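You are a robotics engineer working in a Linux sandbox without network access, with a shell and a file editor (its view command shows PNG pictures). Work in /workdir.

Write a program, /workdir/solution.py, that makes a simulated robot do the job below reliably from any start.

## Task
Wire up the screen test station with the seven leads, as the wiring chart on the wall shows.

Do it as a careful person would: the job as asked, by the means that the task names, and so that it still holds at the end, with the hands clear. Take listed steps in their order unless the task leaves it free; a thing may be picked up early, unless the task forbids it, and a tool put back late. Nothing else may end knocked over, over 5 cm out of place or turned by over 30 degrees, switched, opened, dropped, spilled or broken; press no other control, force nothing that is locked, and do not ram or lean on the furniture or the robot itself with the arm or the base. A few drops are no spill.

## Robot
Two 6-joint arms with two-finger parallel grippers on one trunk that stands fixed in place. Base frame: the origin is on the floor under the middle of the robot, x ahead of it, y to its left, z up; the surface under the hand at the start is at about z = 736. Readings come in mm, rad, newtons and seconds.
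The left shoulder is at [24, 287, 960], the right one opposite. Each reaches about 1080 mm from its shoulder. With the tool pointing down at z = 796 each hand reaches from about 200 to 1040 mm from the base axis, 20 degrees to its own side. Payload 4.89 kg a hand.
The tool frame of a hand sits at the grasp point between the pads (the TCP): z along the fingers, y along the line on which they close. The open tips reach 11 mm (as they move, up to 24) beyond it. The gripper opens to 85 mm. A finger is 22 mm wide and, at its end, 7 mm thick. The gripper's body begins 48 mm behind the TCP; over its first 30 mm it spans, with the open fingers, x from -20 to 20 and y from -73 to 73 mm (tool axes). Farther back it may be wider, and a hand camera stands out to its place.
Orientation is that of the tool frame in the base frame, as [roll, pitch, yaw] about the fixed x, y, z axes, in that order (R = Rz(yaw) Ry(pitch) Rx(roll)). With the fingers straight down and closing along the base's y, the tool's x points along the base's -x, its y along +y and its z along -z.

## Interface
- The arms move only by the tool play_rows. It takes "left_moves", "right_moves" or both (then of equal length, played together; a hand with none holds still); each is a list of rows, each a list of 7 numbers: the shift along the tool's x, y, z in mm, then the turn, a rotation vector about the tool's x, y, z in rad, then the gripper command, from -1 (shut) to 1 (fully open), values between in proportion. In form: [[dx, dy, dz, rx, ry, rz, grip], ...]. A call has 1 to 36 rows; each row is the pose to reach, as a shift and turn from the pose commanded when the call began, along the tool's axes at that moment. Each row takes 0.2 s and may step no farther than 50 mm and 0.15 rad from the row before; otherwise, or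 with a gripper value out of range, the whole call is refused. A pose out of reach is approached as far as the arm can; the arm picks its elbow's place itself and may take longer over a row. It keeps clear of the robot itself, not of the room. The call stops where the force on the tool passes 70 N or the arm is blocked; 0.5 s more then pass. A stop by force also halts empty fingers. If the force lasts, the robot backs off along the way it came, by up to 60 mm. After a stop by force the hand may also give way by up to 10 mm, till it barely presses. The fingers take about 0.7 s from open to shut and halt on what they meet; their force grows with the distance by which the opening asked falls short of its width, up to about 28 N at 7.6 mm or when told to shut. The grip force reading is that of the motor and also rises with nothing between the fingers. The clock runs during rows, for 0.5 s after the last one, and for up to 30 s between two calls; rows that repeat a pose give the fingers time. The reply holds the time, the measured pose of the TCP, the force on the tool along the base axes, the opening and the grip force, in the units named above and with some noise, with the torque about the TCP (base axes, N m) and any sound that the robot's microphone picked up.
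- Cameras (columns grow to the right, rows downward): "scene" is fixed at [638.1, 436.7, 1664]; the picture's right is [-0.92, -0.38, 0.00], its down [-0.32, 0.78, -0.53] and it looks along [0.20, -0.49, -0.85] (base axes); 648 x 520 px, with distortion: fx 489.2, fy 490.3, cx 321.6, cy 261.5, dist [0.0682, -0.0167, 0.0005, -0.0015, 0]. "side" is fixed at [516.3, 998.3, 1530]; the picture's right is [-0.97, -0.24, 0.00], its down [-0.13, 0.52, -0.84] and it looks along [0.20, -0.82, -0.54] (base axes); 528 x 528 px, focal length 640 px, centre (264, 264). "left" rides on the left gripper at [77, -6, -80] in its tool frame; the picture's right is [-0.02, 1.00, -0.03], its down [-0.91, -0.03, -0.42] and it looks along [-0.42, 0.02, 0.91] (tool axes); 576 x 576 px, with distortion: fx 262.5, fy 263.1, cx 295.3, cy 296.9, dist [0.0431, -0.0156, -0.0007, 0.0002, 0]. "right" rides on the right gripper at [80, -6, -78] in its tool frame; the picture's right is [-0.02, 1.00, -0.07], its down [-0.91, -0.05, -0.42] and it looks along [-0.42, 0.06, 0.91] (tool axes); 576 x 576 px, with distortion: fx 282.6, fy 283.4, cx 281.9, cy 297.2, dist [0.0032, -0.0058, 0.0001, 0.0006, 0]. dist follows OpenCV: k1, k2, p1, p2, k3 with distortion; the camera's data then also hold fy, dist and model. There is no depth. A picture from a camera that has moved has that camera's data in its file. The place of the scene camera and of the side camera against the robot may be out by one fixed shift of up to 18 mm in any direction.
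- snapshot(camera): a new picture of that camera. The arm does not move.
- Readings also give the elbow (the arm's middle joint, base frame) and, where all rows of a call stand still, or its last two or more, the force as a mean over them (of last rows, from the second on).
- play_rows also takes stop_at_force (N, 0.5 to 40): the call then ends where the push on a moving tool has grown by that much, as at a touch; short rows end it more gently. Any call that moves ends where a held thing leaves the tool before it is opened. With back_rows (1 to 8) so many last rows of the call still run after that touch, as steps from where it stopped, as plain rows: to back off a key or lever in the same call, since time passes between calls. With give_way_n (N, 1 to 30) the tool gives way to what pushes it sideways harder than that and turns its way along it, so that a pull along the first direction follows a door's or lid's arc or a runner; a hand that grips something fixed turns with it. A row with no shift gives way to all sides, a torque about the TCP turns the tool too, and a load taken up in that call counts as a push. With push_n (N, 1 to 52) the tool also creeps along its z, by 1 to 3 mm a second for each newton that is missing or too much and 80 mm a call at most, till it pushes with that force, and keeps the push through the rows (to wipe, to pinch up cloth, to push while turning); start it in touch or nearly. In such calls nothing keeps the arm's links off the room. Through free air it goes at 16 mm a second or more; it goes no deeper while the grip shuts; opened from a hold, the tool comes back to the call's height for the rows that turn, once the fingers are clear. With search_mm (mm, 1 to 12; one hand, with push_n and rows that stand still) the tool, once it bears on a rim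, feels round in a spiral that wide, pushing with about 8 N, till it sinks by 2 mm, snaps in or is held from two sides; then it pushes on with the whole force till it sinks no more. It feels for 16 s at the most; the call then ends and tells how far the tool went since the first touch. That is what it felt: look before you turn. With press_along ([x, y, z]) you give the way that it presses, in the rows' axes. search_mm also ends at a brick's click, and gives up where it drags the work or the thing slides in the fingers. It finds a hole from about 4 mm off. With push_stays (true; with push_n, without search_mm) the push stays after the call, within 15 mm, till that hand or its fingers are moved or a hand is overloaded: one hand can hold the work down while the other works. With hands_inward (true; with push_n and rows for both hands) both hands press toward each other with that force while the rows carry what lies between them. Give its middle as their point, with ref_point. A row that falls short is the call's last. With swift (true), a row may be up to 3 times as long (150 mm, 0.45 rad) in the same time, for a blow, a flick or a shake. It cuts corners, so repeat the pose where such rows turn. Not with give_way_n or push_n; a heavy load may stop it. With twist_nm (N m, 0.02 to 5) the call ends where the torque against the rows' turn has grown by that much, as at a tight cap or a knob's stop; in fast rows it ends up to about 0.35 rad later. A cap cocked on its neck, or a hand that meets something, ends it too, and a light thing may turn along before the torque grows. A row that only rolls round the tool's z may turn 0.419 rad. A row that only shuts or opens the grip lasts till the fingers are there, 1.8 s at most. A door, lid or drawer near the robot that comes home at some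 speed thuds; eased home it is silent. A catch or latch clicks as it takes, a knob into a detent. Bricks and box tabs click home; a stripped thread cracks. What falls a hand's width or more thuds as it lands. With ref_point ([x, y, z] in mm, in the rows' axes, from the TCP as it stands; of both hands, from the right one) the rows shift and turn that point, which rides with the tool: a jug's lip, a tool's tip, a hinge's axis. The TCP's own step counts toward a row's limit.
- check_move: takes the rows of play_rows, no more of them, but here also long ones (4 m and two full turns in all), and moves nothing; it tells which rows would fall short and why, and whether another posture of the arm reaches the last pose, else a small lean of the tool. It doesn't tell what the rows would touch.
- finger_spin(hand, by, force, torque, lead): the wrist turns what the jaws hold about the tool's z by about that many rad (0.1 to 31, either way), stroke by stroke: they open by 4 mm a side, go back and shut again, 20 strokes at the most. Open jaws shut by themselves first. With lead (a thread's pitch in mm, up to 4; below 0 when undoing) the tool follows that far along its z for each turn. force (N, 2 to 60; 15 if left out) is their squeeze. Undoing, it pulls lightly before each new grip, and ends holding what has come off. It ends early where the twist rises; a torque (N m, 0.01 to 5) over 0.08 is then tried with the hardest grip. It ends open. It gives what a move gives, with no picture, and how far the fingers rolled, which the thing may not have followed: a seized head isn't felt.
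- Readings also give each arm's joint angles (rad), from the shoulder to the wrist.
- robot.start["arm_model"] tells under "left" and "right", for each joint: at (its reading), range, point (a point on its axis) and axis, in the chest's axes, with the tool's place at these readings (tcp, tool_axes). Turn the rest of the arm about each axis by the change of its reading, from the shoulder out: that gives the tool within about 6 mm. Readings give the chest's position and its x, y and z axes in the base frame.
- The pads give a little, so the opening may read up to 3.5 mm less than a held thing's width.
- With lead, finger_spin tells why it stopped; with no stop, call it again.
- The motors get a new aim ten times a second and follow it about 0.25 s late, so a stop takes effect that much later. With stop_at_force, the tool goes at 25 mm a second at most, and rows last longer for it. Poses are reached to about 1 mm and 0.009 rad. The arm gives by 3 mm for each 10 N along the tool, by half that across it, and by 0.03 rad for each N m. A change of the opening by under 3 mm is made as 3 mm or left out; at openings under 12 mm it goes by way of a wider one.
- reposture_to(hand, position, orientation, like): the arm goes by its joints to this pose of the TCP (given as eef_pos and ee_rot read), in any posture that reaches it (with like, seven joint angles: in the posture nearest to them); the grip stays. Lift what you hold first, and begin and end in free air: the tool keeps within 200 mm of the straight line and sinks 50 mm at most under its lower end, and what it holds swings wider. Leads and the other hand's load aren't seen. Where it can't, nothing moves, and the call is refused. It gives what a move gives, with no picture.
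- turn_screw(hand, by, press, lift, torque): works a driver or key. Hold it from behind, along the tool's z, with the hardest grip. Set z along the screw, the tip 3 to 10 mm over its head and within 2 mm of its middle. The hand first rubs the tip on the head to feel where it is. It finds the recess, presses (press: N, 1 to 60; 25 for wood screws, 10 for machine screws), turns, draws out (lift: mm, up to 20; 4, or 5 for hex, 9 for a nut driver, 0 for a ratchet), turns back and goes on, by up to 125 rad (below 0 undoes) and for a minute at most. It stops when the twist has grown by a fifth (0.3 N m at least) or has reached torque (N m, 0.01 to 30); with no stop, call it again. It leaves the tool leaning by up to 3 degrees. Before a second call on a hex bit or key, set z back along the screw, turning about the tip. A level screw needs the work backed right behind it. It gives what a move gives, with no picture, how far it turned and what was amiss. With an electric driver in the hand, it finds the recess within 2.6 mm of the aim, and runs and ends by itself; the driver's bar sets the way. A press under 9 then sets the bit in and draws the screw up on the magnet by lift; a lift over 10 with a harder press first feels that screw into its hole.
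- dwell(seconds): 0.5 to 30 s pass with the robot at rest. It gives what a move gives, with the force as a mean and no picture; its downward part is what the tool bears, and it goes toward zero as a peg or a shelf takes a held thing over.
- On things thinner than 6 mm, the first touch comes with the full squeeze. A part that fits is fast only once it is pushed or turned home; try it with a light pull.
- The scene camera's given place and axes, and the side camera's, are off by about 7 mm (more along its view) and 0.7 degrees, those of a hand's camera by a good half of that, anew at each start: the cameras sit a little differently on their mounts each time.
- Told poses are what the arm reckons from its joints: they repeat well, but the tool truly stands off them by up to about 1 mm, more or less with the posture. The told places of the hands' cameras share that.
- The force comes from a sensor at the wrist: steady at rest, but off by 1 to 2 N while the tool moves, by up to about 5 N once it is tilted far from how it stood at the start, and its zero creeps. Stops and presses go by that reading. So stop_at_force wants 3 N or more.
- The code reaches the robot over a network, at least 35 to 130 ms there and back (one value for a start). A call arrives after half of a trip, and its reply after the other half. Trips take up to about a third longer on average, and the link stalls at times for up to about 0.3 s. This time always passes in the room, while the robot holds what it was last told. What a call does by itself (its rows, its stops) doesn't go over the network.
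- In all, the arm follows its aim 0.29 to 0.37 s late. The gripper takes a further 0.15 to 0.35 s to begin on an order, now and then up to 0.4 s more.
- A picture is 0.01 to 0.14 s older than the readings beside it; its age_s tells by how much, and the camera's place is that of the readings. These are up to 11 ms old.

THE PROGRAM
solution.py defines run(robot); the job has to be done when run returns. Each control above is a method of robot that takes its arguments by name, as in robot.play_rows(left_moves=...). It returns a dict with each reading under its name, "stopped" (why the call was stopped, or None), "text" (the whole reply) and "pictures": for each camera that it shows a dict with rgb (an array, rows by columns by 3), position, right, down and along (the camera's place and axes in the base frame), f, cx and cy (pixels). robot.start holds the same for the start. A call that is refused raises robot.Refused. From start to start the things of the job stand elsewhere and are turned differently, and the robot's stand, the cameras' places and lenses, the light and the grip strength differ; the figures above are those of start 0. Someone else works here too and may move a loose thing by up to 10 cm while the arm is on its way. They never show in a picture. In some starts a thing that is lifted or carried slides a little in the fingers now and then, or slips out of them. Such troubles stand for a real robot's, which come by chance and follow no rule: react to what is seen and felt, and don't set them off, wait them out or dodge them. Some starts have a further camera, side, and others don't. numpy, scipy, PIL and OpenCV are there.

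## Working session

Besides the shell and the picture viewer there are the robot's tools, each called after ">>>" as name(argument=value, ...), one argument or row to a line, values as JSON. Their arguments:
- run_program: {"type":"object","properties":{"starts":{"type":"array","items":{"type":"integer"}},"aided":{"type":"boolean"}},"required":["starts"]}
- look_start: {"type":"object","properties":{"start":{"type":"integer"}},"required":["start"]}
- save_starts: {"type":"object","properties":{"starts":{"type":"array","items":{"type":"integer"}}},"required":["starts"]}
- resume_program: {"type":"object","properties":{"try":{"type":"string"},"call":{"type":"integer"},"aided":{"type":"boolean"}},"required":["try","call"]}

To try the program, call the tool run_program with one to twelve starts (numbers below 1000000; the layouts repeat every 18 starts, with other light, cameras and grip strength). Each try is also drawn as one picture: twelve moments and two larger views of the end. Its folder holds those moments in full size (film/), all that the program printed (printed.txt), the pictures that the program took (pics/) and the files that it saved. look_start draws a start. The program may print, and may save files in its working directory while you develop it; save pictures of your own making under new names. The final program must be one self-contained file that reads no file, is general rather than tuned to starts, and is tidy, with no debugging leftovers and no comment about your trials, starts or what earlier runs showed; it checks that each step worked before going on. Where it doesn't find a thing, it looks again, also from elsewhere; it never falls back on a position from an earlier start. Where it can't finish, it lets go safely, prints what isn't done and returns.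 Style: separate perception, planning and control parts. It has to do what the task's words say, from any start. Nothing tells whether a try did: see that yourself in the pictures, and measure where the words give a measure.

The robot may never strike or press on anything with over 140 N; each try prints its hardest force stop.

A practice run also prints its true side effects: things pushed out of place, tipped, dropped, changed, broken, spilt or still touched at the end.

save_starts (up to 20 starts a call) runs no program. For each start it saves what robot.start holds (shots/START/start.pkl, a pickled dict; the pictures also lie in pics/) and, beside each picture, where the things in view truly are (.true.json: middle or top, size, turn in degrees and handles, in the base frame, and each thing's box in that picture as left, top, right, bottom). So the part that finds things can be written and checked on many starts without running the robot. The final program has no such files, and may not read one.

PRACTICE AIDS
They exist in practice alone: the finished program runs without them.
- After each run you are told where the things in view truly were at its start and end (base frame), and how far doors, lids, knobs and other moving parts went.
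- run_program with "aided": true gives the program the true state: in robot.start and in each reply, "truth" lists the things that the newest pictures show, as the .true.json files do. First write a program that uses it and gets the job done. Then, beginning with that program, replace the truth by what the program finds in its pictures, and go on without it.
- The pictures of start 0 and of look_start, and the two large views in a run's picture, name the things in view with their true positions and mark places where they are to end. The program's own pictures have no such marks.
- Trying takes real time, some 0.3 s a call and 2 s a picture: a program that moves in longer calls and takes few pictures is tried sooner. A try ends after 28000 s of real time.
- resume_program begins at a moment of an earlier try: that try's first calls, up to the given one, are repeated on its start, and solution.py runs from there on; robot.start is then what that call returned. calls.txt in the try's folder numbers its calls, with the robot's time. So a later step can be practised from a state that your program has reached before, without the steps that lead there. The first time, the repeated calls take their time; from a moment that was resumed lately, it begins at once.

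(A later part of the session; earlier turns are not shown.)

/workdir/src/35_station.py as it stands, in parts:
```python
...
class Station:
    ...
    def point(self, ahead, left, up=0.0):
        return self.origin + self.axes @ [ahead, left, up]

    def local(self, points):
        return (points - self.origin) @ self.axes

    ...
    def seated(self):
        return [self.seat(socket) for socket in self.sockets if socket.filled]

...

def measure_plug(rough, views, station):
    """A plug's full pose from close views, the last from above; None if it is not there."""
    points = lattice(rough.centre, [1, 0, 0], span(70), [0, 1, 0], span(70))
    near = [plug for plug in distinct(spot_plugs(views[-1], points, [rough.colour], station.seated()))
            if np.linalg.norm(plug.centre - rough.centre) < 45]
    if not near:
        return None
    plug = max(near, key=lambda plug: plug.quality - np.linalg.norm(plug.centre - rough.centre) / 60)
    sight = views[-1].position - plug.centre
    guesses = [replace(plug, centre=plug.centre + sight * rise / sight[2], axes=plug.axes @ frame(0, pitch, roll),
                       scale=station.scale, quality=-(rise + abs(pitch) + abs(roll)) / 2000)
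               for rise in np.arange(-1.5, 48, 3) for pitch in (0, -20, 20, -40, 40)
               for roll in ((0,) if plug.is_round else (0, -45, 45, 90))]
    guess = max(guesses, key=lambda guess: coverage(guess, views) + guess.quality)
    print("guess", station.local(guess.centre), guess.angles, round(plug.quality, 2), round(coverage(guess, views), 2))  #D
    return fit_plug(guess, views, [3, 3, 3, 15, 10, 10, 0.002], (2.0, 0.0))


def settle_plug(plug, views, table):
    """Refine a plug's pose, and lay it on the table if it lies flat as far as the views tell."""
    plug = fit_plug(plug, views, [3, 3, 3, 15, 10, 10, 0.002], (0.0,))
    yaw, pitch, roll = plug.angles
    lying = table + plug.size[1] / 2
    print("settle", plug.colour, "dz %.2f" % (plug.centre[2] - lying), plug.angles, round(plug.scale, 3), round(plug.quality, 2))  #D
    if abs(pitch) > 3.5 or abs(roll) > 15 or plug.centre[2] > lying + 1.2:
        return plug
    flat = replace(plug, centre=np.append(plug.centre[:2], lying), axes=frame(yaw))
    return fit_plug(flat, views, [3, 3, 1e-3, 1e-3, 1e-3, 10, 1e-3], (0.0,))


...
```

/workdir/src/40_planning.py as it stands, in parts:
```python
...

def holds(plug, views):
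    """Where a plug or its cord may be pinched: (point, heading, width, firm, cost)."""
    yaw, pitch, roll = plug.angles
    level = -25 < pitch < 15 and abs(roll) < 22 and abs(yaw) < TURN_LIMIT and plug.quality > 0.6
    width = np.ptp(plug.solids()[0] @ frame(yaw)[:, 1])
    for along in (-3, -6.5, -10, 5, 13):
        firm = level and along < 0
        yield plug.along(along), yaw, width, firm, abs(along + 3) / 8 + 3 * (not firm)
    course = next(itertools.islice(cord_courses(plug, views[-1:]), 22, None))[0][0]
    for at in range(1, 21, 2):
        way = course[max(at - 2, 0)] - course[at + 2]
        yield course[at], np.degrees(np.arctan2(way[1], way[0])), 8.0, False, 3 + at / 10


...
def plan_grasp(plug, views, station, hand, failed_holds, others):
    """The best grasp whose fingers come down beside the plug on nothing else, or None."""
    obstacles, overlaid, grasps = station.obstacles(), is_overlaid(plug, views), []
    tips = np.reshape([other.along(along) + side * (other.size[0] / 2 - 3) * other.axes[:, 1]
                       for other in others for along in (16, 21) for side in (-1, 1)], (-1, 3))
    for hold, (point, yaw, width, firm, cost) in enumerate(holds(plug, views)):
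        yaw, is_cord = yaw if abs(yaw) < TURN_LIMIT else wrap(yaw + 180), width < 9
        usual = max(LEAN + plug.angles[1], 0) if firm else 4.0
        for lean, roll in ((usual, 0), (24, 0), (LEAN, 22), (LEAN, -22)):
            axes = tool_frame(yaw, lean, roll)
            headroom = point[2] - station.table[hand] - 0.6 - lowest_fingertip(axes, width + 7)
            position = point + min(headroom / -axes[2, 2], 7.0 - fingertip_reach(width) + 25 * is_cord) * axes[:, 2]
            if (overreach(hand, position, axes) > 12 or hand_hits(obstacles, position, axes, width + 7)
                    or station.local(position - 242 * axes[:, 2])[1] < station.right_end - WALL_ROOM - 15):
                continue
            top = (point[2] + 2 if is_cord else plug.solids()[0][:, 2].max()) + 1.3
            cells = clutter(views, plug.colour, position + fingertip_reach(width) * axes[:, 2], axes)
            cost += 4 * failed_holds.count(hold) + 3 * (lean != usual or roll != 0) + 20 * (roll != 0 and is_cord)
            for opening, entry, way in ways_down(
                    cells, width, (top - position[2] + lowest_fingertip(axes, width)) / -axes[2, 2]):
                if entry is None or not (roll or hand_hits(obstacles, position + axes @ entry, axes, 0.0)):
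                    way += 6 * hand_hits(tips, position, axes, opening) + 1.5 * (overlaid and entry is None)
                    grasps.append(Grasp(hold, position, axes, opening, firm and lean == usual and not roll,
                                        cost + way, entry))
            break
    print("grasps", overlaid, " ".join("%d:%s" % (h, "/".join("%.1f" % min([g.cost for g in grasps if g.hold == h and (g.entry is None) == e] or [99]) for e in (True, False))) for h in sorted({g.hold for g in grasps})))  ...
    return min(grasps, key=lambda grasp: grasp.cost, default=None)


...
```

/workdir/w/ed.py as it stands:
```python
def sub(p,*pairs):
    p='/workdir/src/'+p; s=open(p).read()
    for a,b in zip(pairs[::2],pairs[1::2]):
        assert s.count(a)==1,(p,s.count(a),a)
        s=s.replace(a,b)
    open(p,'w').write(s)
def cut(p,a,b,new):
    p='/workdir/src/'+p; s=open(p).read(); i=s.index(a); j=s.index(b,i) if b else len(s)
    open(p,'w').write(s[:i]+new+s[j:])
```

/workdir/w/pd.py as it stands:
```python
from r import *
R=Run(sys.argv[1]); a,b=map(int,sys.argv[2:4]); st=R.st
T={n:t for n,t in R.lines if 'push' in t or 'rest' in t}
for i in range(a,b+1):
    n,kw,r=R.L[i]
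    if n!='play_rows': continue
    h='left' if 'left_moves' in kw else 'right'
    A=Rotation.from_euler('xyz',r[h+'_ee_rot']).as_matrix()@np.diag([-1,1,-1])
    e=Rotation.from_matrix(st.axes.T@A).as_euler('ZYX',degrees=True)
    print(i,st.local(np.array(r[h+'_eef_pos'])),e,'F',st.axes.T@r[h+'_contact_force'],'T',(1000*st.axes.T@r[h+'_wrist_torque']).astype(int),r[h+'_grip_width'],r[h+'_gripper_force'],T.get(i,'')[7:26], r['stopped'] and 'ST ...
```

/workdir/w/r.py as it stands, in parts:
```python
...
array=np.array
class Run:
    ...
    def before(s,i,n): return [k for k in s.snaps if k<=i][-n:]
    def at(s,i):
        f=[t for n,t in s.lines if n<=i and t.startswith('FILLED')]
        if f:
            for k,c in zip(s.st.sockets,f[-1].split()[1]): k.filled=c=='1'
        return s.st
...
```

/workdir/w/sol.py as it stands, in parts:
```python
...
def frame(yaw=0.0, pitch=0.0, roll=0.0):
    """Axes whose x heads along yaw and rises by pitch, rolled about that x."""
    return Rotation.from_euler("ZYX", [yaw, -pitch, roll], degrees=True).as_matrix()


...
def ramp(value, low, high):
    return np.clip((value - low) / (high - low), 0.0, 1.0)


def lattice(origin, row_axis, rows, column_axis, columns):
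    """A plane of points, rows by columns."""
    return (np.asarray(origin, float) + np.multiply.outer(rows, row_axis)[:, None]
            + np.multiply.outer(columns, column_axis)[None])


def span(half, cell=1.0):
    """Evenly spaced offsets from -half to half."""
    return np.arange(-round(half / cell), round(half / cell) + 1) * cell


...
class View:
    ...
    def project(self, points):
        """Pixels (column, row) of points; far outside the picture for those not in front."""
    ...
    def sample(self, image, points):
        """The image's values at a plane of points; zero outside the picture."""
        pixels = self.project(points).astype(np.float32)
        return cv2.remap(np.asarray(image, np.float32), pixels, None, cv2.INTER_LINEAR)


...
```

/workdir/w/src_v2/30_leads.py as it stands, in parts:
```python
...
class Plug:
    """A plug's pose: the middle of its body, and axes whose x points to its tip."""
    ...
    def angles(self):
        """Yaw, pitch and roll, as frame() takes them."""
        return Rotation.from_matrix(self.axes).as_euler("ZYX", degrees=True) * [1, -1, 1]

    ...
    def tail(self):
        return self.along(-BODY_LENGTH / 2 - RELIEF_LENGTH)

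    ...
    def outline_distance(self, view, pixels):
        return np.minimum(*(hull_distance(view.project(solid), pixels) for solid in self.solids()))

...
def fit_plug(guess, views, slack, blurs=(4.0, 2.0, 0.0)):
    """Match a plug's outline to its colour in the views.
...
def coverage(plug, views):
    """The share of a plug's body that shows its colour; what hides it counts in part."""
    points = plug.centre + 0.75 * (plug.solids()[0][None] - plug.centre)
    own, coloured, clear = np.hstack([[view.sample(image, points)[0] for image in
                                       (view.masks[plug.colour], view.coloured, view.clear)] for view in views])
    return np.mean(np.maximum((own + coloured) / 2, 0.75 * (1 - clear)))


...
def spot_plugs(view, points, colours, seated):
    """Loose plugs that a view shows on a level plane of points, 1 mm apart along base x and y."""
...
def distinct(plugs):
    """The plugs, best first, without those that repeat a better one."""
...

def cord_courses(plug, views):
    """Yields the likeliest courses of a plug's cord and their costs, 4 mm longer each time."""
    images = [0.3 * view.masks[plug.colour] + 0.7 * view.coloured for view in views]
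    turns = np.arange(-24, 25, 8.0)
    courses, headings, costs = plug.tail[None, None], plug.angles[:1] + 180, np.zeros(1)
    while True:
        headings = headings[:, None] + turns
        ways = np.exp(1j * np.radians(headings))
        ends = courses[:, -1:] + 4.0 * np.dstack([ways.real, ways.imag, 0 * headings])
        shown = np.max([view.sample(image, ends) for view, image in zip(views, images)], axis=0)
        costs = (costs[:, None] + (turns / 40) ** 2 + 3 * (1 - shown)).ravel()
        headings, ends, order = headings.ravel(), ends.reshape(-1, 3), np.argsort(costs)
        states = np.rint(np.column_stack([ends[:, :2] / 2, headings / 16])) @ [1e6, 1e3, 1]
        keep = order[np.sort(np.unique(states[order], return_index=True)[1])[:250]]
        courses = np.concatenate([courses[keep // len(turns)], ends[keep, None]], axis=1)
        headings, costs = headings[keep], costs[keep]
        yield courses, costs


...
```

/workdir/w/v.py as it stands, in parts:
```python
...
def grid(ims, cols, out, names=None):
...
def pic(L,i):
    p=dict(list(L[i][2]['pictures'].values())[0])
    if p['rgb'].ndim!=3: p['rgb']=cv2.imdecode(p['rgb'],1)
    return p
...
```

```bash
cd /workdir/w && cat > t12.py <<'E'
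from r import *
ims=[]
for a,ks,b,j in (('10/10',(709,711),'13/10',2),('10/4',(527,529),'14/4',1)):
    R=Run(a); Q=Run(b)
    ims+=[pic(R.L,R.before(k,1)[0])['rgb'][::-1,::-1] for k in ks]+[pic(Q.L,j)['rgb'][::-1,::-1]]
grid(ims,3,'/workdir/w/o.png',list(range(6)))
E
python3 t12.py
```

```text
(no output)
```

View /workdir/w/o.png

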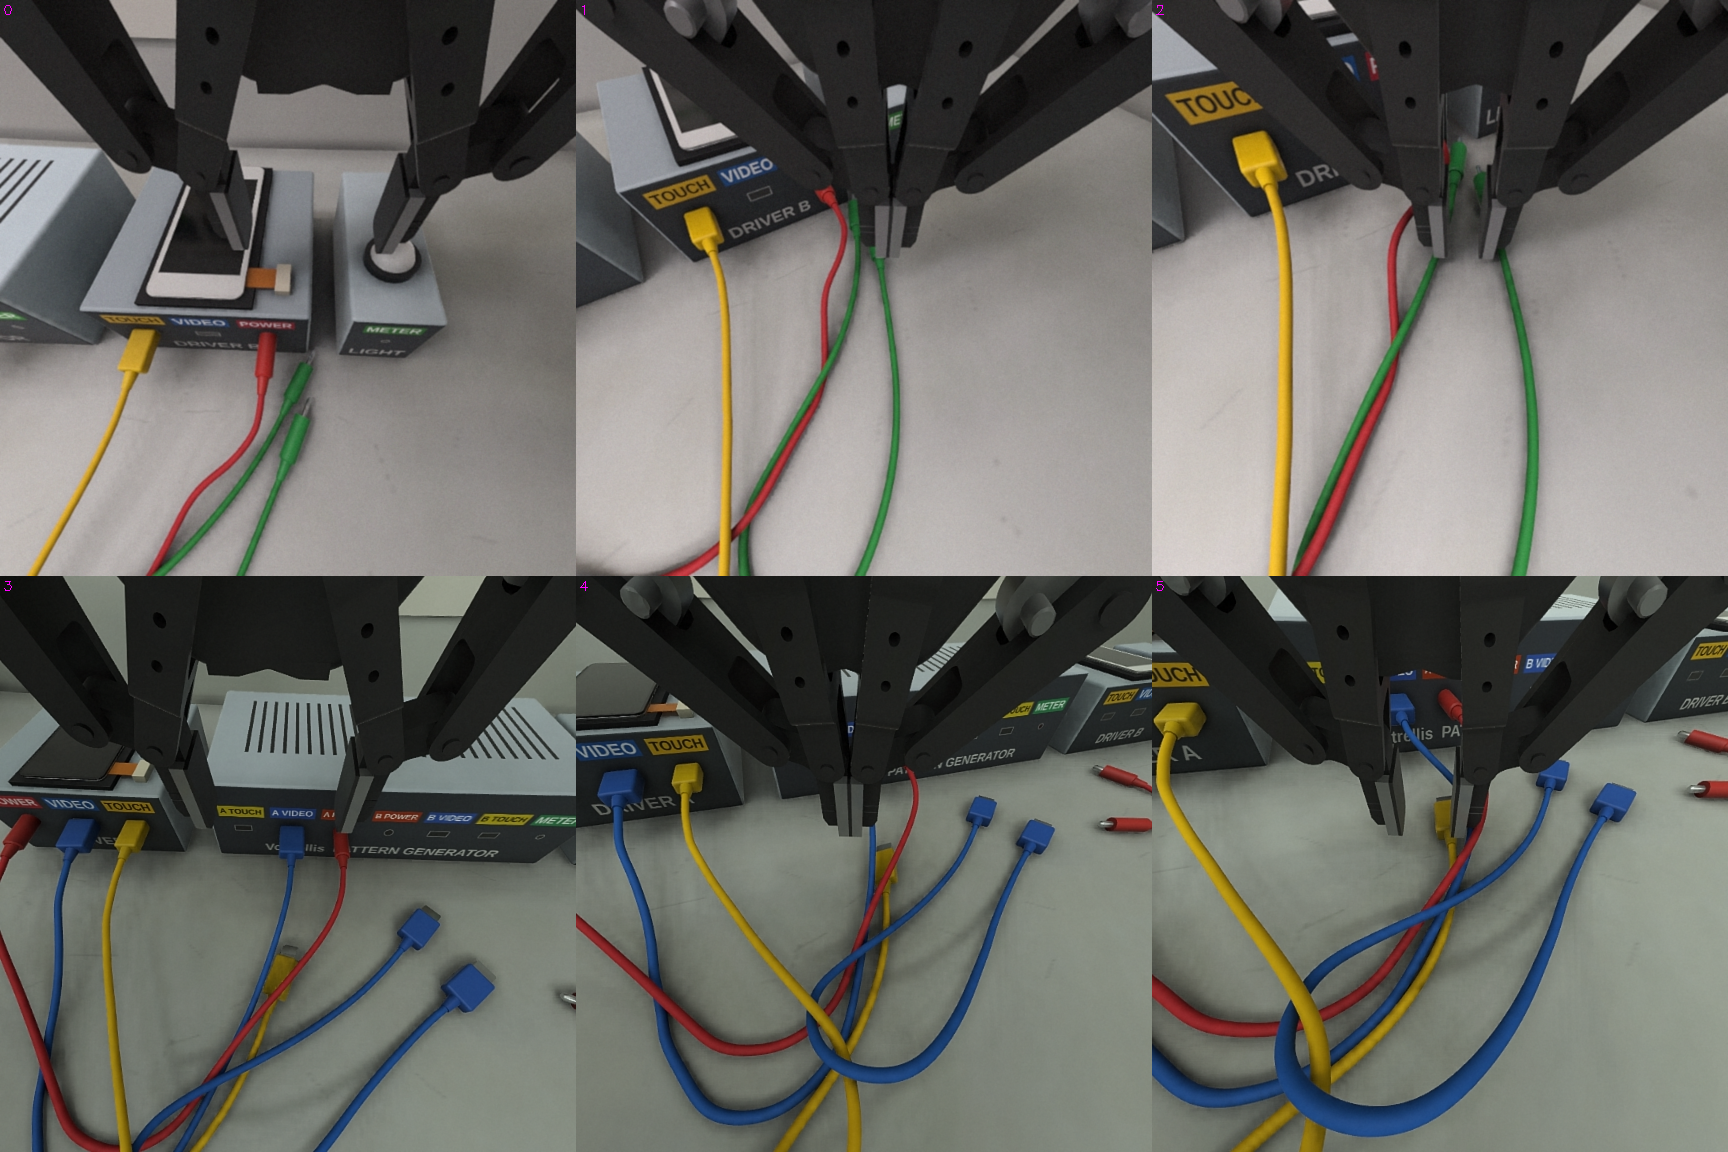

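```bash
cd /workdir/w && python3 pd.py 10/10 337 343 | cut -c1-130; python3 pd.py 10/10 370 374 | cut -c1-130; python3 pd.py 10/11 246 251 | cut -c1-130; python3 pd.py 10/13 844 849 | cut -c1-130; python3 pd.py 10/11 728 731 | cut -c1-130; grep -h "inhand" ../runs/010_start*/debug.txt | python3 -c "
import sys,re,numpy as np
A=[]
for l in sys.stdin:
    a=re.findall(r'\[([^\]]*)\] ([-\d.]+)',l.split('inhand')[1]); A.append([*map(float,a[0][0].split()),float(a[0][1]),*map(float,a[1][0].split()),float(a[1][1])])
A=np.array(A); np.set_printoptions(precision=2,suppress=True); print(np.percentile(A,[0,2,10,50,90,98,100],axis=0))"
```

```text
337 [-27.2  39.2  58.9] [ -0.2 -11.4   0.1] F [-5.7  2.   0.1] T [-170    0  -40] 11.2 37.6   
338 [-27.3  39.2  58.9] [ -0.2 -11.5   0.1] F [-0.3  1.1 -2.7] T [-136   68  -50] 11.2 37.5  [-3.3  0.3 -0.9] [  
339 [-27.1  38.7  59.8] [ -0.3 -11.5   0.1] F [ 0.5 -0.   0. ] T [-133  -52  -90] 19.5 0.1   
340 [-49.8  38.6  56.6] [  0.3 -12.4   0.1] F [2.  1.6 0.3] T [-79  14  10] 20.0 0.1   
341 [-50.3  38.2  57.7] [  0.4 -12.5   0.1] F [-1.4  0.7  3. ] T [-91 -24 -50] 0.0 27.4   
342 [-50.1  38.8  56.4] [  0.3 -12.1   0.4] F [0.2 1.2 1.2] T [-98  35 -40] 26.0 0.0   
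343 [-56.9  38.7  89.5] [  0.3 -12.2   0.4] F [-0.2  0.8  0.7] T [-101  -13  -60] 26.0 0.0   
370 [-61.8  38.  111. ] [  0.1 -11.9  -0.1] F [ 0.1 -0.1  1.1] T [31 18 10] 20.0 0.2   
371 [-50.5  39.5  57.1] [  0.1 -11.9  -0.1] F [-0.3  0.6  0.2] T [-72 -35 -30] 20.0 0.0   
372 [-50.7  39.3  58.2] [  0.1 -11.9  -0.1] F [-1.2  0.4  2.1] T [-83 -55 -40] 0.0 26.8   
373 [-50.7  39.3  57.2] [  0.1 -11.9  -0.1] F [0.2 1.5 0.8] T [-188   31  -50] 26.0 0.1   
374 [-56.9  39.6  89.8] [  0.1 -11.9  -0.1] F [ 0.3  0.8 -0.3] T [-88  25 -70] 26.0 0.0   
246 [-28.9 199.8  60.3] [  0.7 -13.1  -0. ] F [-4.5 -1.3 -0.8] T [ -8 -40  60] 15.1 37.9   
247 [-28.9 200.   60.3] [  0.6 -13.2  -0.1] F [ 0.4 -3.4 -1.5] T [  2 -59 -10] 15.1 38.1  [-1.5 -0.9 -0.3] [  
248 [-29.1 201.3  61.3] [  0.6 -13.3  -0.1] F [-0.1  0.3  0.4] T [-39 -11  20] 22.9 0.1   
249 [-48.9 199.9  56.9] [  0.5 -12.1   0.1] F [ 0.2 -0.4  0.6] T [68 52 40] 22.9 0.1   
250 [-49.  199.8  57.2] [  0.5 -12.1   0.1] F [-0.4 -0.6  0.9] T [59 12 30] 0.0 31.3   
251 [-49.  199.7  57.2] [  0.5 -12.1   0.1] F [ 0.3 -0.7  0.2] T [67 82 30] 26.1 0.0   
844 [ -26.1 -200.5   61.4] [  0.2 -12.   -0.9] F [-19.4  16.4  -5. ] T [241 268 370] 15.2 29.1  [-5.1  0.1 -0.1] [  
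845 [ -26.3 -200.5   61.1] [  0.3 -12.7  -0.8] F [-3.7 18.  -8.1] T [228  25 450] 15.2 30.3  [-5.   0.2 -0. ] [  
846 [ -26.4 -200.5   61. ] [  0.3 -12.7  -0.8] F [-1.8  0.4 -0.1] T [ -78 -290  -10] 23.1 0.0   
847 [ -47.6 -207.2   60.4] [ -1.7 -12.7  -0.6] F [-0.5  0.3  0.1] T [ -67 -118    0] 23.1 0.0   
848 [ -47.6 -207.2   60.4] [ -1.7 -12.7  -0.6] F [-0.6  0.5  0.2] T [-115 -133    0] 35.2 0.0   
849 [ -54.5 -206.1   90.1] [ -1.7 -12.7  -0.6] F [-1.3  0.2  0. ] T [ -64 -238   40] 35.2 0.0   
728 [-59.8  -0.2 112.1] [  0.1 -12.    0. ] F [-0.4 -0.1  0.7] T [ 31 -28  50] 19.7 0.1   
729 [-48.8   0.6  56.6] [  0.1 -12.    0. ] F [ 0.2 -0.3  0.8] T [79 22 60] 19.7 0.0   
730 [-48.8   0.5  56.9] [  0.1 -12.    0. ] F [-0.3 -0.2  0.7] T [ 41 -38  50] 0.0 28.1   
731 [-48.8   0.5  57. ] [  0.1 -12.    0. ] F [-0.4 -0.2  0.6] T [ 41 -38  60] 26.1 0.1   
[[-6.5  -1.8  -0.6   0.5  -8.4  -1.9  -0.7   0.4 ]
 [-1.66 -1.13 -0.47  0.55 -3.65 -1.07 -0.17  0.65]
 [-0.2  -0.6  -0.23  0.65 -1.2  -0.3  -0.1   0.72]
 [ 0.4   0.1  -0.1   0.8  -0.4   0.25  0.1   0.82]
 [ 1.    0.83  0.    0.87  0.3   0.93  0.3   0.89]
 [ 1.63  1.33  0.37  0.89  0.57  1.8   0.83  0.91]
 [ 2.8   1.9   1.4   0.96  3.    2.    1.8   0.92]]
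```

```bash
cd /workdir/w && python3 - <<'E'
import re,glob
o=[]
for d in sorted(glob.glob('/workdir/runs/010_start*'),key=lambda d:int(d.split('start')[1])):
    s=d.split('start')[1]
    for l in open(d+'/debug.txt'):
        if '] grasps' in l: g={int(h):min(float(a),float(b)) for h,a,b in re.findall(r'(\d+):([\d.]+)/([\d.]+)',l)}
        if (m:=re.match(r'\[(\d+).*\] plug .* hold (\d+) False ([\d.]+)',l)) and not (s=='10' and 950<int(m[1])<1320): o.append('%s/%s:%.0f>%.0f'%(s,m[1],min([g.get(h,99) for h in range(3)]),float(m[3])))
print(' '.join(o))
E
cat t11.py; cat ed.py
```

```text
0/185:24>3 0/214:7>3 1/442:10>5 1/626:11>4 1/772:30>6 1/800:51>4 1/831:35>12 2/93:99>4 2/303:5>3 2/568:70>4 2/599:6>3 2/677:6>3 2/706:4>4 2/824:62>3 4/242:52>4 4/340:17>4 4/452:23>7 4/554:24>4 4/796:16>5 4/850:46>4 4/879:28>3 6/237:6>4 6/420:4>3 6/862:6>6 6/887:6>5 6/963:20>4 6/994:7>4 6/1069:14>4 7/338:20>18 7/369:14>4 7/506:5>3 7/581:20>3 7/666:4>4 7/691:8>4 7/718:7>4 7/746:12>4 7/841:6>3 8/572:11>8 8/597:10>10 8/622:4>4 8/748:4>4 10/94:23>4 10/709:45>5 10/737:99>4 10/923:34>4 10/1348:3>3 10/1377:4>3 11/318:4>4 11/349:38>4 11/378:23>4 11/463:29>8 11/902:99>4 11/1198:4>4 11/1227:3>3 11/1256:8>4 11/1284:22>4 11/1348:13>4 11/1374:13>4 11/1402:3>3 11/1431:4>4 11/1460:4>4 12/195:7>4 12/226:46>11 12/251:50>20 12/276:51>8 12/304:51>26 12/329:54>4 12/358:15>4 12/453:4>4 12/507:6>3 12/542:25>4 12/572:22>4 12/802:8>4 12/1014:44>13 12/1044:14>7 12/1119:7>5 12/1149:25>4 12/1180:17>6 12/1211:3>3 12/1309:58>5 12/1337:54>8 13/305:28>5 13/427:13>4
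from r import *
import time,io,contextlib
ims=[];names=[]
for a in sys.argv[1:]:
  run,_,calls=a.partition(':'); R=Run(run)
  for n,t in R.find('STEP'):
    if calls and str(n) not in calls.split(','): continue
    m=re.match(r"STEP \('(\w+)'.*?\[(.*?)\].* (\w+)$",t); 
    if not m: print(t); continue
    st=R.at(n); I=[k for k in R.snaps if k>n][:3]; V=[R.view(k) for k in I]; hand=R.L[I[0]][1]['camera']
    rough=Plug(m[1],st.point(*map(float,m[2].split()[:2]),7),np.eye(3))
    with contextlib.redirect_stdout(io.StringIO()) as f:
        p=measure_plug(rough,V,st)
        if p is None: continue
        t0=time.time(); g=plan_grasp(p,V,st,hand,[],[])
    if g and g.cost<0.7 and not calls: continue
    print(run,n,st.local(p.centre),f.getvalue().splitlines()[-1][:95],g and (g.hold,g.firm,round(g.cost,1),g.entry),round(time.time()-t0,1))
    w=V[-1]; im=np.ascontiguousarray(cv2.resize(np.clip(w.rgb*190,0,255).astype(np.uint8),None,fx=2,fy=2,interpolation=cv2.INTER_CUBIC))
    def box(pos,y0,y1,c):
        P=pos+np.array([[x,y,24] for x,y in((-11,y0),(11,y0),(11,y1),(-11,y1))])@g.axes.T
        cv2.polylines(im,[np.rint(w.project(P)*2+.5).astype(np.int32)],True,c,1)
    if g:
        for s in(-1,1): box(g.position,s*g.opening/2,s*(g.opening/2+7),(0,0,0))
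        if g.entry is not None: box(g.position+g.axes@g.entry,-7,7,(255,0,255))
    ims.append(cv2.getRectSubPix(im,(230,230),tuple(map(float,w.project(p.centre)*2)))[::-1,::-1]); names.append(f'{run}:{n}')
grid(ims,8,'o.png',names)
def sub(p,*pairs):
    p='/workdir/src/'+p; s=open(p).read()
    for a,b in zip(pairs[::2],pairs[1::2]):
        assert s.count(a)==1,(p,s.count(a),a)
        s=s.replace(a,b)
    open(p,'w').write(s)
def cut(p,a,b,new):
    p='/workdir/src/'+p; s=open(p).read(); i=s.index(a); j=s.index(b,i) if b else len(s)
    open(p,'w').write(s[:i]+new+s[j:])
```

```bash
cd /workdir/w && cp -r ../src src_v3 && python3 - <<'E'
from ed import *
cut('30_leads.py','def cord_courses',None,'''def find_again(plug, view):
    """Where a view shows a plug that may have been pushed a little way over the table."""
    points = lattice(plug.centre, [1, 0, 0], span(60), [0, 1, 0], span(60))
    evidence = view.sample(view.clear * (view.masks[plug.colour] + view.coloured - 1), points)
    places, best = points[30:-30, 30:-30], []
    for turn in range(-30, 31, 6):
        turned = replace(plug, axes=frame(turn) @ plug.axes)
        shape = np.float32(turned.outline_distance(view, view.project(places)) < 0)
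        scores = (cv2.matchTemplate(evidence, shape / shape.sum(), cv2.TM_CCORR)
                  - np.linalg.norm((places - plug.centre) @ plug.axes / [40, 150, 150], axis=-1) - abs(turn) / 400)
        best.append(replace(turned, centre=places.reshape(-1, 3)[scores.argmax()], quality=scores.max()))
    return fit_plug(max(best, key=lambda found: found.quality), [view], [1, 2, 1e-3, 1e-3, 1e-3, 4, 1e-3], (2.0, 0.0))


def cord_courses(plug, shown, dips=(0.0,)):
    """Yields the likeliest courses of a plug's cord and their costs, 4 mm longer each time.

    shown(points) tells how much places look like the cord; dips are the bends up and down to try.
    """
    bends = np.array(list(itertools.product(np.arange(-24, 25, 8.0), dips)))
    courses, headings, costs = plug.tail[None, None], plug.angles[None, :2] * [1, -1] + [180, 0], np.zeros(1)
    while True:
        headings = headings[:, None] + bends
        yaws, pitches = np.moveaxis(np.radians(headings), -1, 0)
        ends = courses[:, -1:] + 4.0 * np.dstack([np.cos(yaws) * np.cos(pitches), np.sin(yaws) * np.cos(pitches),
                                                  np.sin(pitches)])
        costs = (costs[:, None] + np.sum((bends / 40) ** 2, axis=1) + 3 * (1 - shown(ends))).ravel()
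        headings, ends, order = headings.reshape(-1, 2), ends.reshape(-1, 3), np.argsort(costs)
        states = np.rint(np.column_stack([ends / 2, headings / 16])) @ [1e12, 1e9, 1e6, 1e3, 1]
        keep = order[np.sort(np.unique(states[order], return_index=True)[1])[:250 * len(dips)]]
        courses = np.concatenate([courses[keep // len(bends)], ends[keep, None]], axis=1)
        headings, costs = headings[keep], costs[keep]
        yield courses, costs


def cord_links(plug, plugs, views):
    """For each of the plugs, how badly a cord on the table leads to it from this one; 0 to 1."""
    images = [0.3 * view.masks[plug.colour] + 0.7 * view.coloured for view in views]
    tails, least = np.array([other.tail for other in plugs]), np.ones(len(plugs))

    def shown(points):
        return np.max([view.sample(image, points) for view, image in zip(views, images)], axis=0)

    for courses, costs in itertools.islice(cord_courses(plug, shown), 50, 130):
        misses = np.linalg.norm(courses[:, -1:] - tails, axis=-1)
        least = np.minimum(least, (costs[:, None] + 3 * misses).min(axis=0) / 150)
    return least


def trace_cord(plug, views, table, count):
    """So many points along a plug's cord in space, from close views."""
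    images = [cv2.GaussianBlur(view.clear * (view.masks[plug.colour] + 1.5 * view.coloured - 1.5), (0, 0), 1.0)
              for view in views]

    def shown(points):
        return (np.mean([view.sample(image, points) for view, image in zip(views, images)], axis=0)
                - ramp(points[..., 2], table + 2, table - 2) - (points[..., 2] - table) / 500)

    return next(itertools.islice(cord_courses(plug, shown, (-8.0, 0.0, 8.0)), count - 2, None))[0][0]
''')
cut('35_station.py','def measure_plug','def settle_plug','''def measure_plug(rough, views, station):
    """A plug's full pose from close views, the last from above; None if it is not there."""
    points = lattice(rough.centre, [1, 0, 0], span(70), [0, 1, 0], span(70))
    spotted = [(plug.quality - np.linalg.norm(plug.centre - rough.centre) / 60 + 0.2 * (view is views[-1]), plug, view)
               for view in views for plug in distinct(spot_plugs(view, points, [rough.colour], station.seated()))
               if np.linalg.norm(plug.centre - rough.centre) < 45]
    if not spotted:
        return None
    _, plug, view = max(spotted, key=lambda entry: entry[0])
    sight, fits = view.position - plug.centre, []
    for roll in (0,) if plug.is_round else (0, -35, 35, -75, 75):
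        guesses = [replace(plug, centre=plug.centre + sight * rise / sight[2], axes=plug.axes @ frame(0, pitch, roll),
                           scale=station.scale, quality=-(rise + abs(pitch)) / 2000)
                   for rise in np.arange(-1.5, 48, 3) for pitch in (0, -20, 20, -40, 40)]
        guess = max(guesses, key=lambda guess: coverage(guess, views) + guess.quality)
        fits.append(fit_plug(guess, views, [3, 3, 3, 15, 10, 10, 0.002], (2.0, 0.0)))
        if fits[0].quality > 0.85 and station.local(fits[0].centre)[2] < 7.5:
            break
    print("guess", views.index(view), [(round(station.local(f.centre)[2], 1), round(f.angles[2]), round(f.quality, 2)) for f in fits])  #D
    return max(fits, key=lambda fit: fit.quality + 0.01 * (fit is fits[0]))


''')
sub('40_planning.py','def holds(plug, views):','def holds(plug, views, table):',
 'course = next(itertools.islice(cord_courses(plug, views[-1:]), 22, None))[0][0]\n    for at in range(1, 21, 2):','course = trace_cord(plug, views, table, 32)\n    for at in range(1, 30, 2):',
 'enumerate(holds(plug, views))','enumerate(holds(plug, views, station.table[hand]))')
E
python3 build.py; cat > t13.py <<'E'
from r import *
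import time,io,contextlib,glob
ims=[];names=[]
for d in sorted(glob.glob('/workdir/runs/010_start*'),key=lambda d:int(d.split('start')[1])):
  s=d.split('start')[1]; R=Run('10/'+s); out=[]
  for k,(n,t) in enumerate(R.lines):
    m=re.match(r"STEP \('(\w+)'.*?\[(.*?)\].* (\w+)$",t)
    if not m or (s=='10' and 1000<n<1300): continue
    nxt=list(itertools.takewhile(lambda x:not x[1].startswith('gaps'),R.lines[k+1:]))
    pl=[x for _,x in nxt if x.startswith('plug')]; miss=any('missed' in x for _,x in nxt)
    h=int(re.search(r'hold (\d+)',pl[0])[1]) if pl else 99
    if h<5: continue
    st=R.at(n); I=[k for k in R.snaps if k>n][:3]; V=[R.view(k) for k in I]; hand=R.L[I[0]][1]['camera']
    with contextlib.redirect_stdout(io.StringIO()) as f: p=measure_plug(Plug(m[1],st.point(*map(float,m[2].split()[:2]),7),np.eye(3)),V,st)
    if p is None: out.append(f'{n}:NONE'); continue
    if h==99: out.append('%d:found%.2f'%(n,p.quality)); continue
    t0=time.time(); C=trace_cord(p,V,st.table[hand],32); z=C[:,2]-st.table[hand]; at=2*(h-5)+1
    out.append('%d:%s%s%.0f/%.0f'%(n,'d' if 'None' in pl[0] else 'p','MISS' if miss else 'ok',z[max(at-3,0):at+4].max(),z[0]))
    if miss and len(ims)<36:
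      for w in V:
        im=np.ascontiguousarray(np.clip(w.rgb*190,0,255).astype(np.uint8))
        for q in w.project(C[::2]): cv2.circle(im,tuple(np.rint(q).astype(int)),1,(0,0,0),-1)
        ims.append(cv2.resize(cv2.getRectSubPix(im,(140,160),tuple(map(float,w.project(C[10]))))[::-1,::-1],None,fx=1.4,fy=1.4)); names.append(f'{s}:{n}')
  print(s,' '.join(out),round(time.time()-t0,2))
grid(ims,9,'o.png',names)
E
python3 t13.py
```

```text
0 179:dok5/5 208:dok5/5 0.09
1 436:pMISS2/6 620:pok5/5 766:pMISS15/4 794:pok4/1 0.09
2 87:dok6/5 297:dok4/4 562:pok5/5 593:dok5/5 671:dok8/7 700:dok3/5 818:dok4/4 0.09
4 236:dok4/6 334:pok10/10 446:pok12/14 548:pMISS5/5 844:dok12/9 873:dok19/13 0.09
6 231:pok5/5 414:dok6/6 697:found0.96 719:found0.94 741:found0.95 763:found0.96 785:found0.95 807:found0.96 856:dMISS3/4 881:dok2/5 957:pok15/15 1063:pMISS5/5 0.1
7 332:pok3/6 363:dok6/6 500:dok6/6 575:dok5/5 685:pMISS15/14 712:pMISS16/13 740:pMISS15/12 835:dok5/5 0.09
8 434:found0.95 456:found0.94 478:found0.95 500:found0.94 522:found0.95 544:found0.95 566:dMISS5/5 591:dMISS5/5 742:dok2/5 0.09
9  0.16
10 88:pok5/5 703:pMISS4/6 731:pMISS4/5 917:pMISS4/5 950:pMISS5/6 978:pMISS7/5 1311:pok6/6 1371:dok6/6 0.09
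11 343:dok3/9 372:pMISS6/8 896:pMISS24/19 1250:pMISS52/22 1278:pMISS45/23 1342:dMISS56/22 1368:pMISS33/22 0.09
12 189:pok3/5 270:pMISS7/5 323:dok8/5 352:pok5/5 447:pMISS6/6 501:dok5/5 536:dok12/12 566:pok11/13 796:dok2/4 1008:dok3/18 1113:dok3/11 1143:pok6/6 1174:pok15/14 1303:pMISS8/5 1331:pok7/5 0.1
13 299:pok4/4 421:dok7/7 0.1
```

View /workdir/w/o.png

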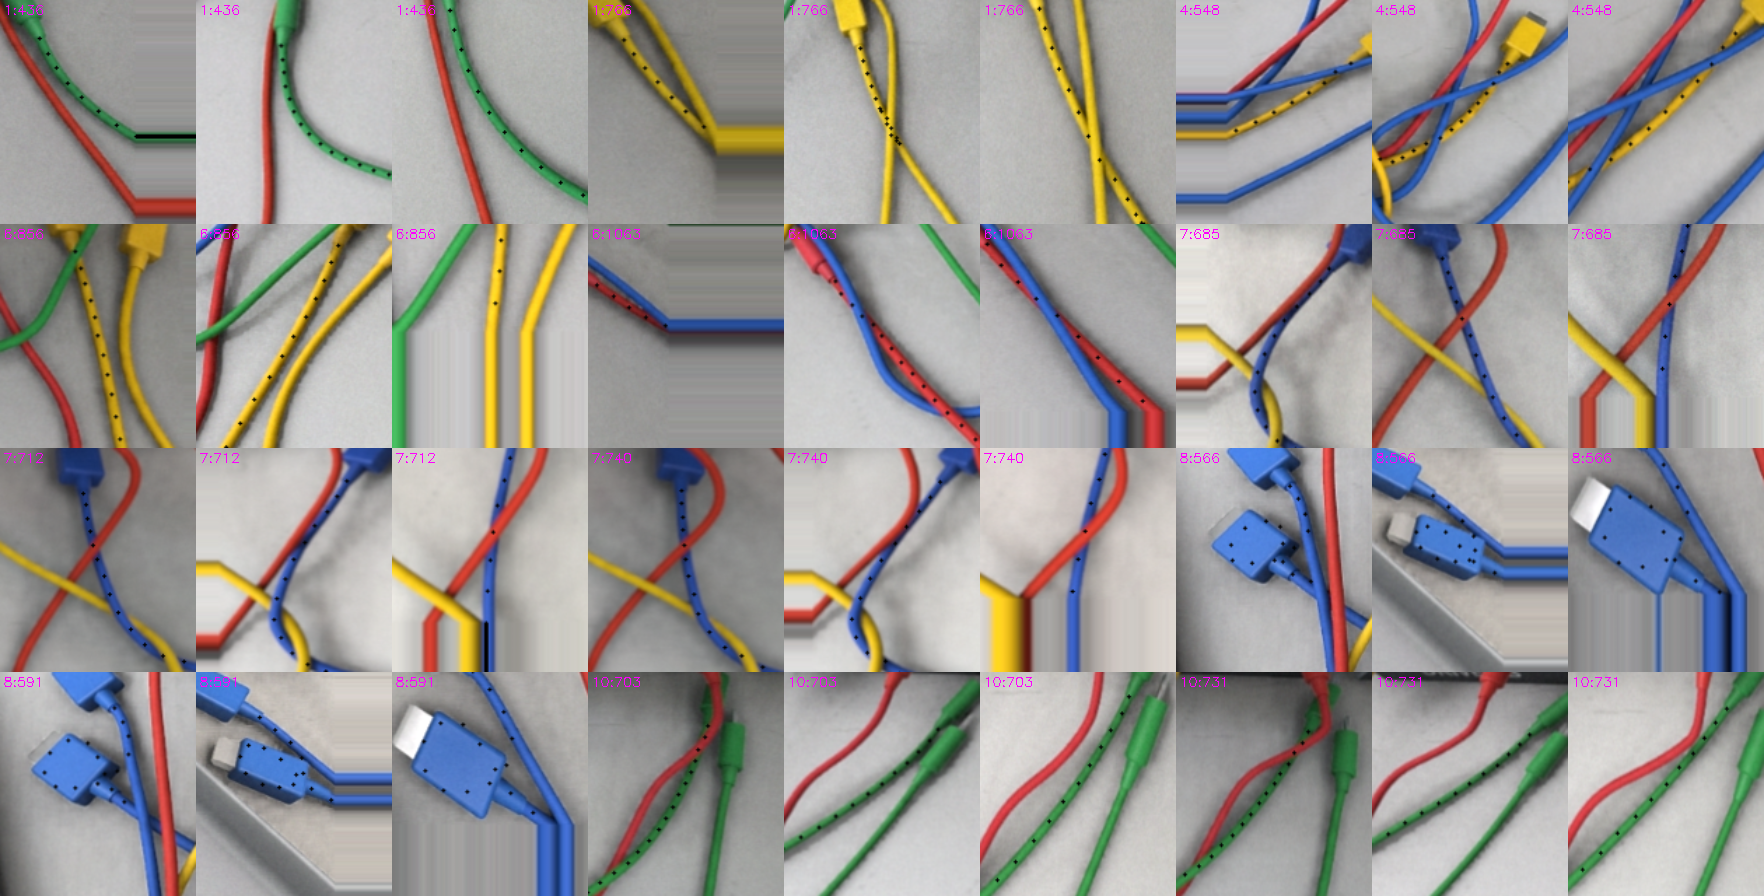

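```bash
cd /workdir && wc -l src/*.py && cat src/00_head.py src/10_geometry.py
```

```text
   28 src/00_head.py
  138 src/10_geometry.py
  162 src/20_panels.py
  227 src/30_leads.py
  193 src/35_station.py
  248 src/40_planning.py
  210 src/50_control.py
  234 src/60_job.py
 1440 total
"""Wire up the screen test station: seven leads, fourteen plugs, each pushed in till it clicks.

Parts: geometry, perception (panels, leads), planning, control, and the job itself.
Lengths are in mm, angles in degrees unless named otherwise, points in the base frame.
"""
import functools
import itertools
from dataclasses import dataclass, field, replace

import cv2
import numpy as np
from scipy import ndimage, optimize
from scipy.spatial.transform import Rotation

HANDS = ("left", "right")
UP = np.array([0.0, 0.0, 1.0])

# Hue and saturation of each lead colour once the table is balanced to white.
COLOURS = {"red": (2, 0.68), "yellow": (46, 0.76), "green": (134, 0.56), "blue": (222, 0.67)}

# The wiring chart: each device's sockets from left to right. Equal entries share a lead.
CHART = {
    "driver A": (("red", "A"), ("blue", "A"), ("yellow", "A")),
    "pattern generator": (("yellow", "A"), ("blue", "A"), ("red", "A"), ("red", "B"),
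                          ("blue", "B"), ("yellow", "B"), ("green", "meter")),
    "driver B": (("yellow", "B"), ("blue", "B"), ("red", "B")),
    "light meter": (("green", "meter"),),
}


# --------------------------------------------------------------------------------------
# Geometry
# --------------------------------------------------------------------------------------

def frame(yaw=0.0, pitch=0.0, roll=0.0):
    """Axes whose x heads along yaw and rises by pitch, rolled about that x."""
    return Rotation.from_euler("ZYX", [yaw, -pitch, roll], degrees=True).as_matrix()


def tool_frame(yaw=0.0, pitch=0.0, roll=0.0):
    """Tool axes with the fingers down, leaning forward by pitch, and the camera behind."""
    return frame(yaw, pitch, roll) @ np.diag([-1.0, 1.0, -1.0])


def wrap(angle):
    return (angle + 180.0) % 360.0 - 180.0


def ramp(value, low, high):
    return np.clip((value - low) / (high - low), 0.0, 1.0)


def lattice(origin, row_axis, rows, column_axis, columns):
    """A plane of points, rows by columns."""
    return (np.asarray(origin, float) + np.multiply.outer(rows, row_axis)[:, None]
            + np.multiply.outer(columns, column_axis)[None])


def span(half, cell=1.0):
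    """Evenly spaced offsets from -half to half."""
    return np.arange(-round(half / cell), round(half / cell) + 1) * cell


def hull_distance(corners, points):
    """How far 2D points lie outside the convex hull of the corners; negative inside."""
    hull = corners[cv2.convexHull(corners.astype(np.float32), returnPoints=False).ravel()]
    edges = np.roll(hull, -1, axis=0) - hull
    normals = edges[:, ::-1] * [1, -1] / np.maximum(np.linalg.norm(edges, axis=1, keepdims=True), 1e-9)
    return (points @ normals.T - np.sum(normals * hull, axis=1)).max(axis=-1)


def fingertip_reach(opening):
    """How far the fingertips stand beyond the TCP."""
    return 24.3 - 13.3 * (opening / 85.0) ** 2.6


def side_of(hand):
    return 1.0 if hand == "left" else -1.0


def from_shoulder(hand, position, axes):
    """Where the wrist stands from the arm's first axis, for a pose of the tool."""
    return position - 242.0 * axes[:, 2] - [60.0, 420.0 * side_of(hand), 960.0]


def overreach(hand, position, axes):
    """How far poses of the tool lie beyond the arm's easy reach; negative within it."""
    x, y, z = np.moveaxis(from_shoulder(hand, position, axes), -1, 0)
    out = np.sqrt(np.maximum(x * x + y * y - 134.0 ** 2, 0.0))
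    return np.hypot(out + 100.0 * axes[2, 2], z - 100.0 * axes[0, 2]) - 790.0


def gripper_parts(position, axes, opening):
    """Corner points of convex shapes that cover the pads, the fingers' links and the body."""
    end, gap = fingertip_reach(opening), opening / 2
    pad = [(11.3, gap, end), (11.3, gap + 8, end), (11.3, gap, end - 38), (14, gap + 22, end - 38)]
    links = [(14, gap + 3, end - 34), (16, gap + 45, end - 34), (20, gap + 1, end - 45),
             (20, 5, -75), (20, 80, -75), (20, 80, -45)]
    body = [(20, -1, -52), (20, 40, -52), (38, -1, -100), (38, 40, -100)]
    return [position + np.array([(edge * x, side * y, z) for x, y, z in part for edge in (-1, 1)]) @ axes.T
            for part in (pad, links, body) for side in (-1, 1)]


class View:
    """A hand camera's picture, balanced to a white table, with its lens and pose.

    mount is the camera's correction (shift, then rotation vector, in its own axes). All
    views of one camera share that array, so calibrating it corrects them all. gripper lists
    the corner points of the convex parts that hide some of the picture.
    """

    def __init__(self, picture, mount, gripper=()):
        self.mount = mount
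        self.told_position = np.array(picture["position"], float)
        self.told_axes = np.column_stack([picture[key] for key in ("right", "down", "along")])
        self.focal = np.array([picture["f"], picture.get("fy", picture["f"])], float)
        self.centre = np.array([picture["cx"], picture["cy"]], float) - 0.5
        self.distortion = np.array(picture.get("dist", np.zeros(5)), float)
        rgb = np.asarray(picture["rgb"], np.float32)
        some = rgb[::4, ::4].reshape(-1, 3)
        high, low = some.max(axis=1), some.min(axis=1)
        grey = (high >= np.percentile(high, 55)) & (high - low < 0.3 * high)
        self.rgb = rgb / np.maximum(np.median(some[grey] if grey.any() else some, axis=0), 1.0)
        self.hue, saturation, self.value = cv2.split(cv2.cvtColor(self.rgb, cv2.COLOR_RGB2HSV))
        self.chroma = saturation * self.value
        purity = self.chroma / (self.value + 0.02)
        self.masks = {colour: self.has_hue(colour) * ramp(purity / pure, 0.25, 0.8)
                      for colour, (_, pure) in COLOURS.items()}
        self.coloured = np.minimum(sum(self.masks.values()), 1.0)
        self.clear = np.ones_like(self.value)
        for corners in gripper:
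            self.blank(self.clear, corners)
        self.busy = np.maximum(self.coloured, ramp(self.value, 0.55, 0.4))

    @property
    def position(self):
        return self.told_position + self.told_axes @ self.mount[:3]

    @property
    def axes(self):
        return self.told_axes @ cv2.Rodrigues(np.radians(self.mount[3:]))[0]

    def has_hue(self, colour):
        width = 22.0 if colour in ("red", "yellow") else 38.0
        return ramp(np.abs(wrap(self.hue - COLOURS[colour][0])), width + 4, width - 4)

    def project(self, points):
        """Pixels (column, row) of points; far outside the picture for those not in front."""
        local = (np.asarray(points, float) - self.position) @ self.axes
        depth = np.maximum(local[..., 2], 1e-3)
        x, y = np.clip(local[..., 0] / depth, -3, 3), np.clip(local[..., 1] / depth, -3, 3)
        k1, k2, p1, p2, k3 = self.distortion
        r = np.minimum(x * x + y * y, 2.6)
        scale = 1 + r * (k1 + r * (k2 + r * k3))
        bent = np.stack([x * scale + 2 * p1 * x * y + p2 * (r + 2 * x * x),
                         y * scale + 2 * p2 * x * y + p1 * (r + 2 * y * y)], axis=-1)
        return bent * self.focal + self.centre

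    def blank(self, image, corners):
        """Zero the image where the convex solid with these corners appears."""
        cv2.fillConvexPoly(image, cv2.convexHull(np.rint(self.project(corners)).astype(np.int32)), 0.0)

    def sample(self, image, points):
        """The image's values at a plane of points; zero outside the picture."""
        pixels = self.project(points).astype(np.float32)
        return cv2.remap(np.asarray(image, np.float32), pixels, None, cv2.INTER_LINEAR)
```

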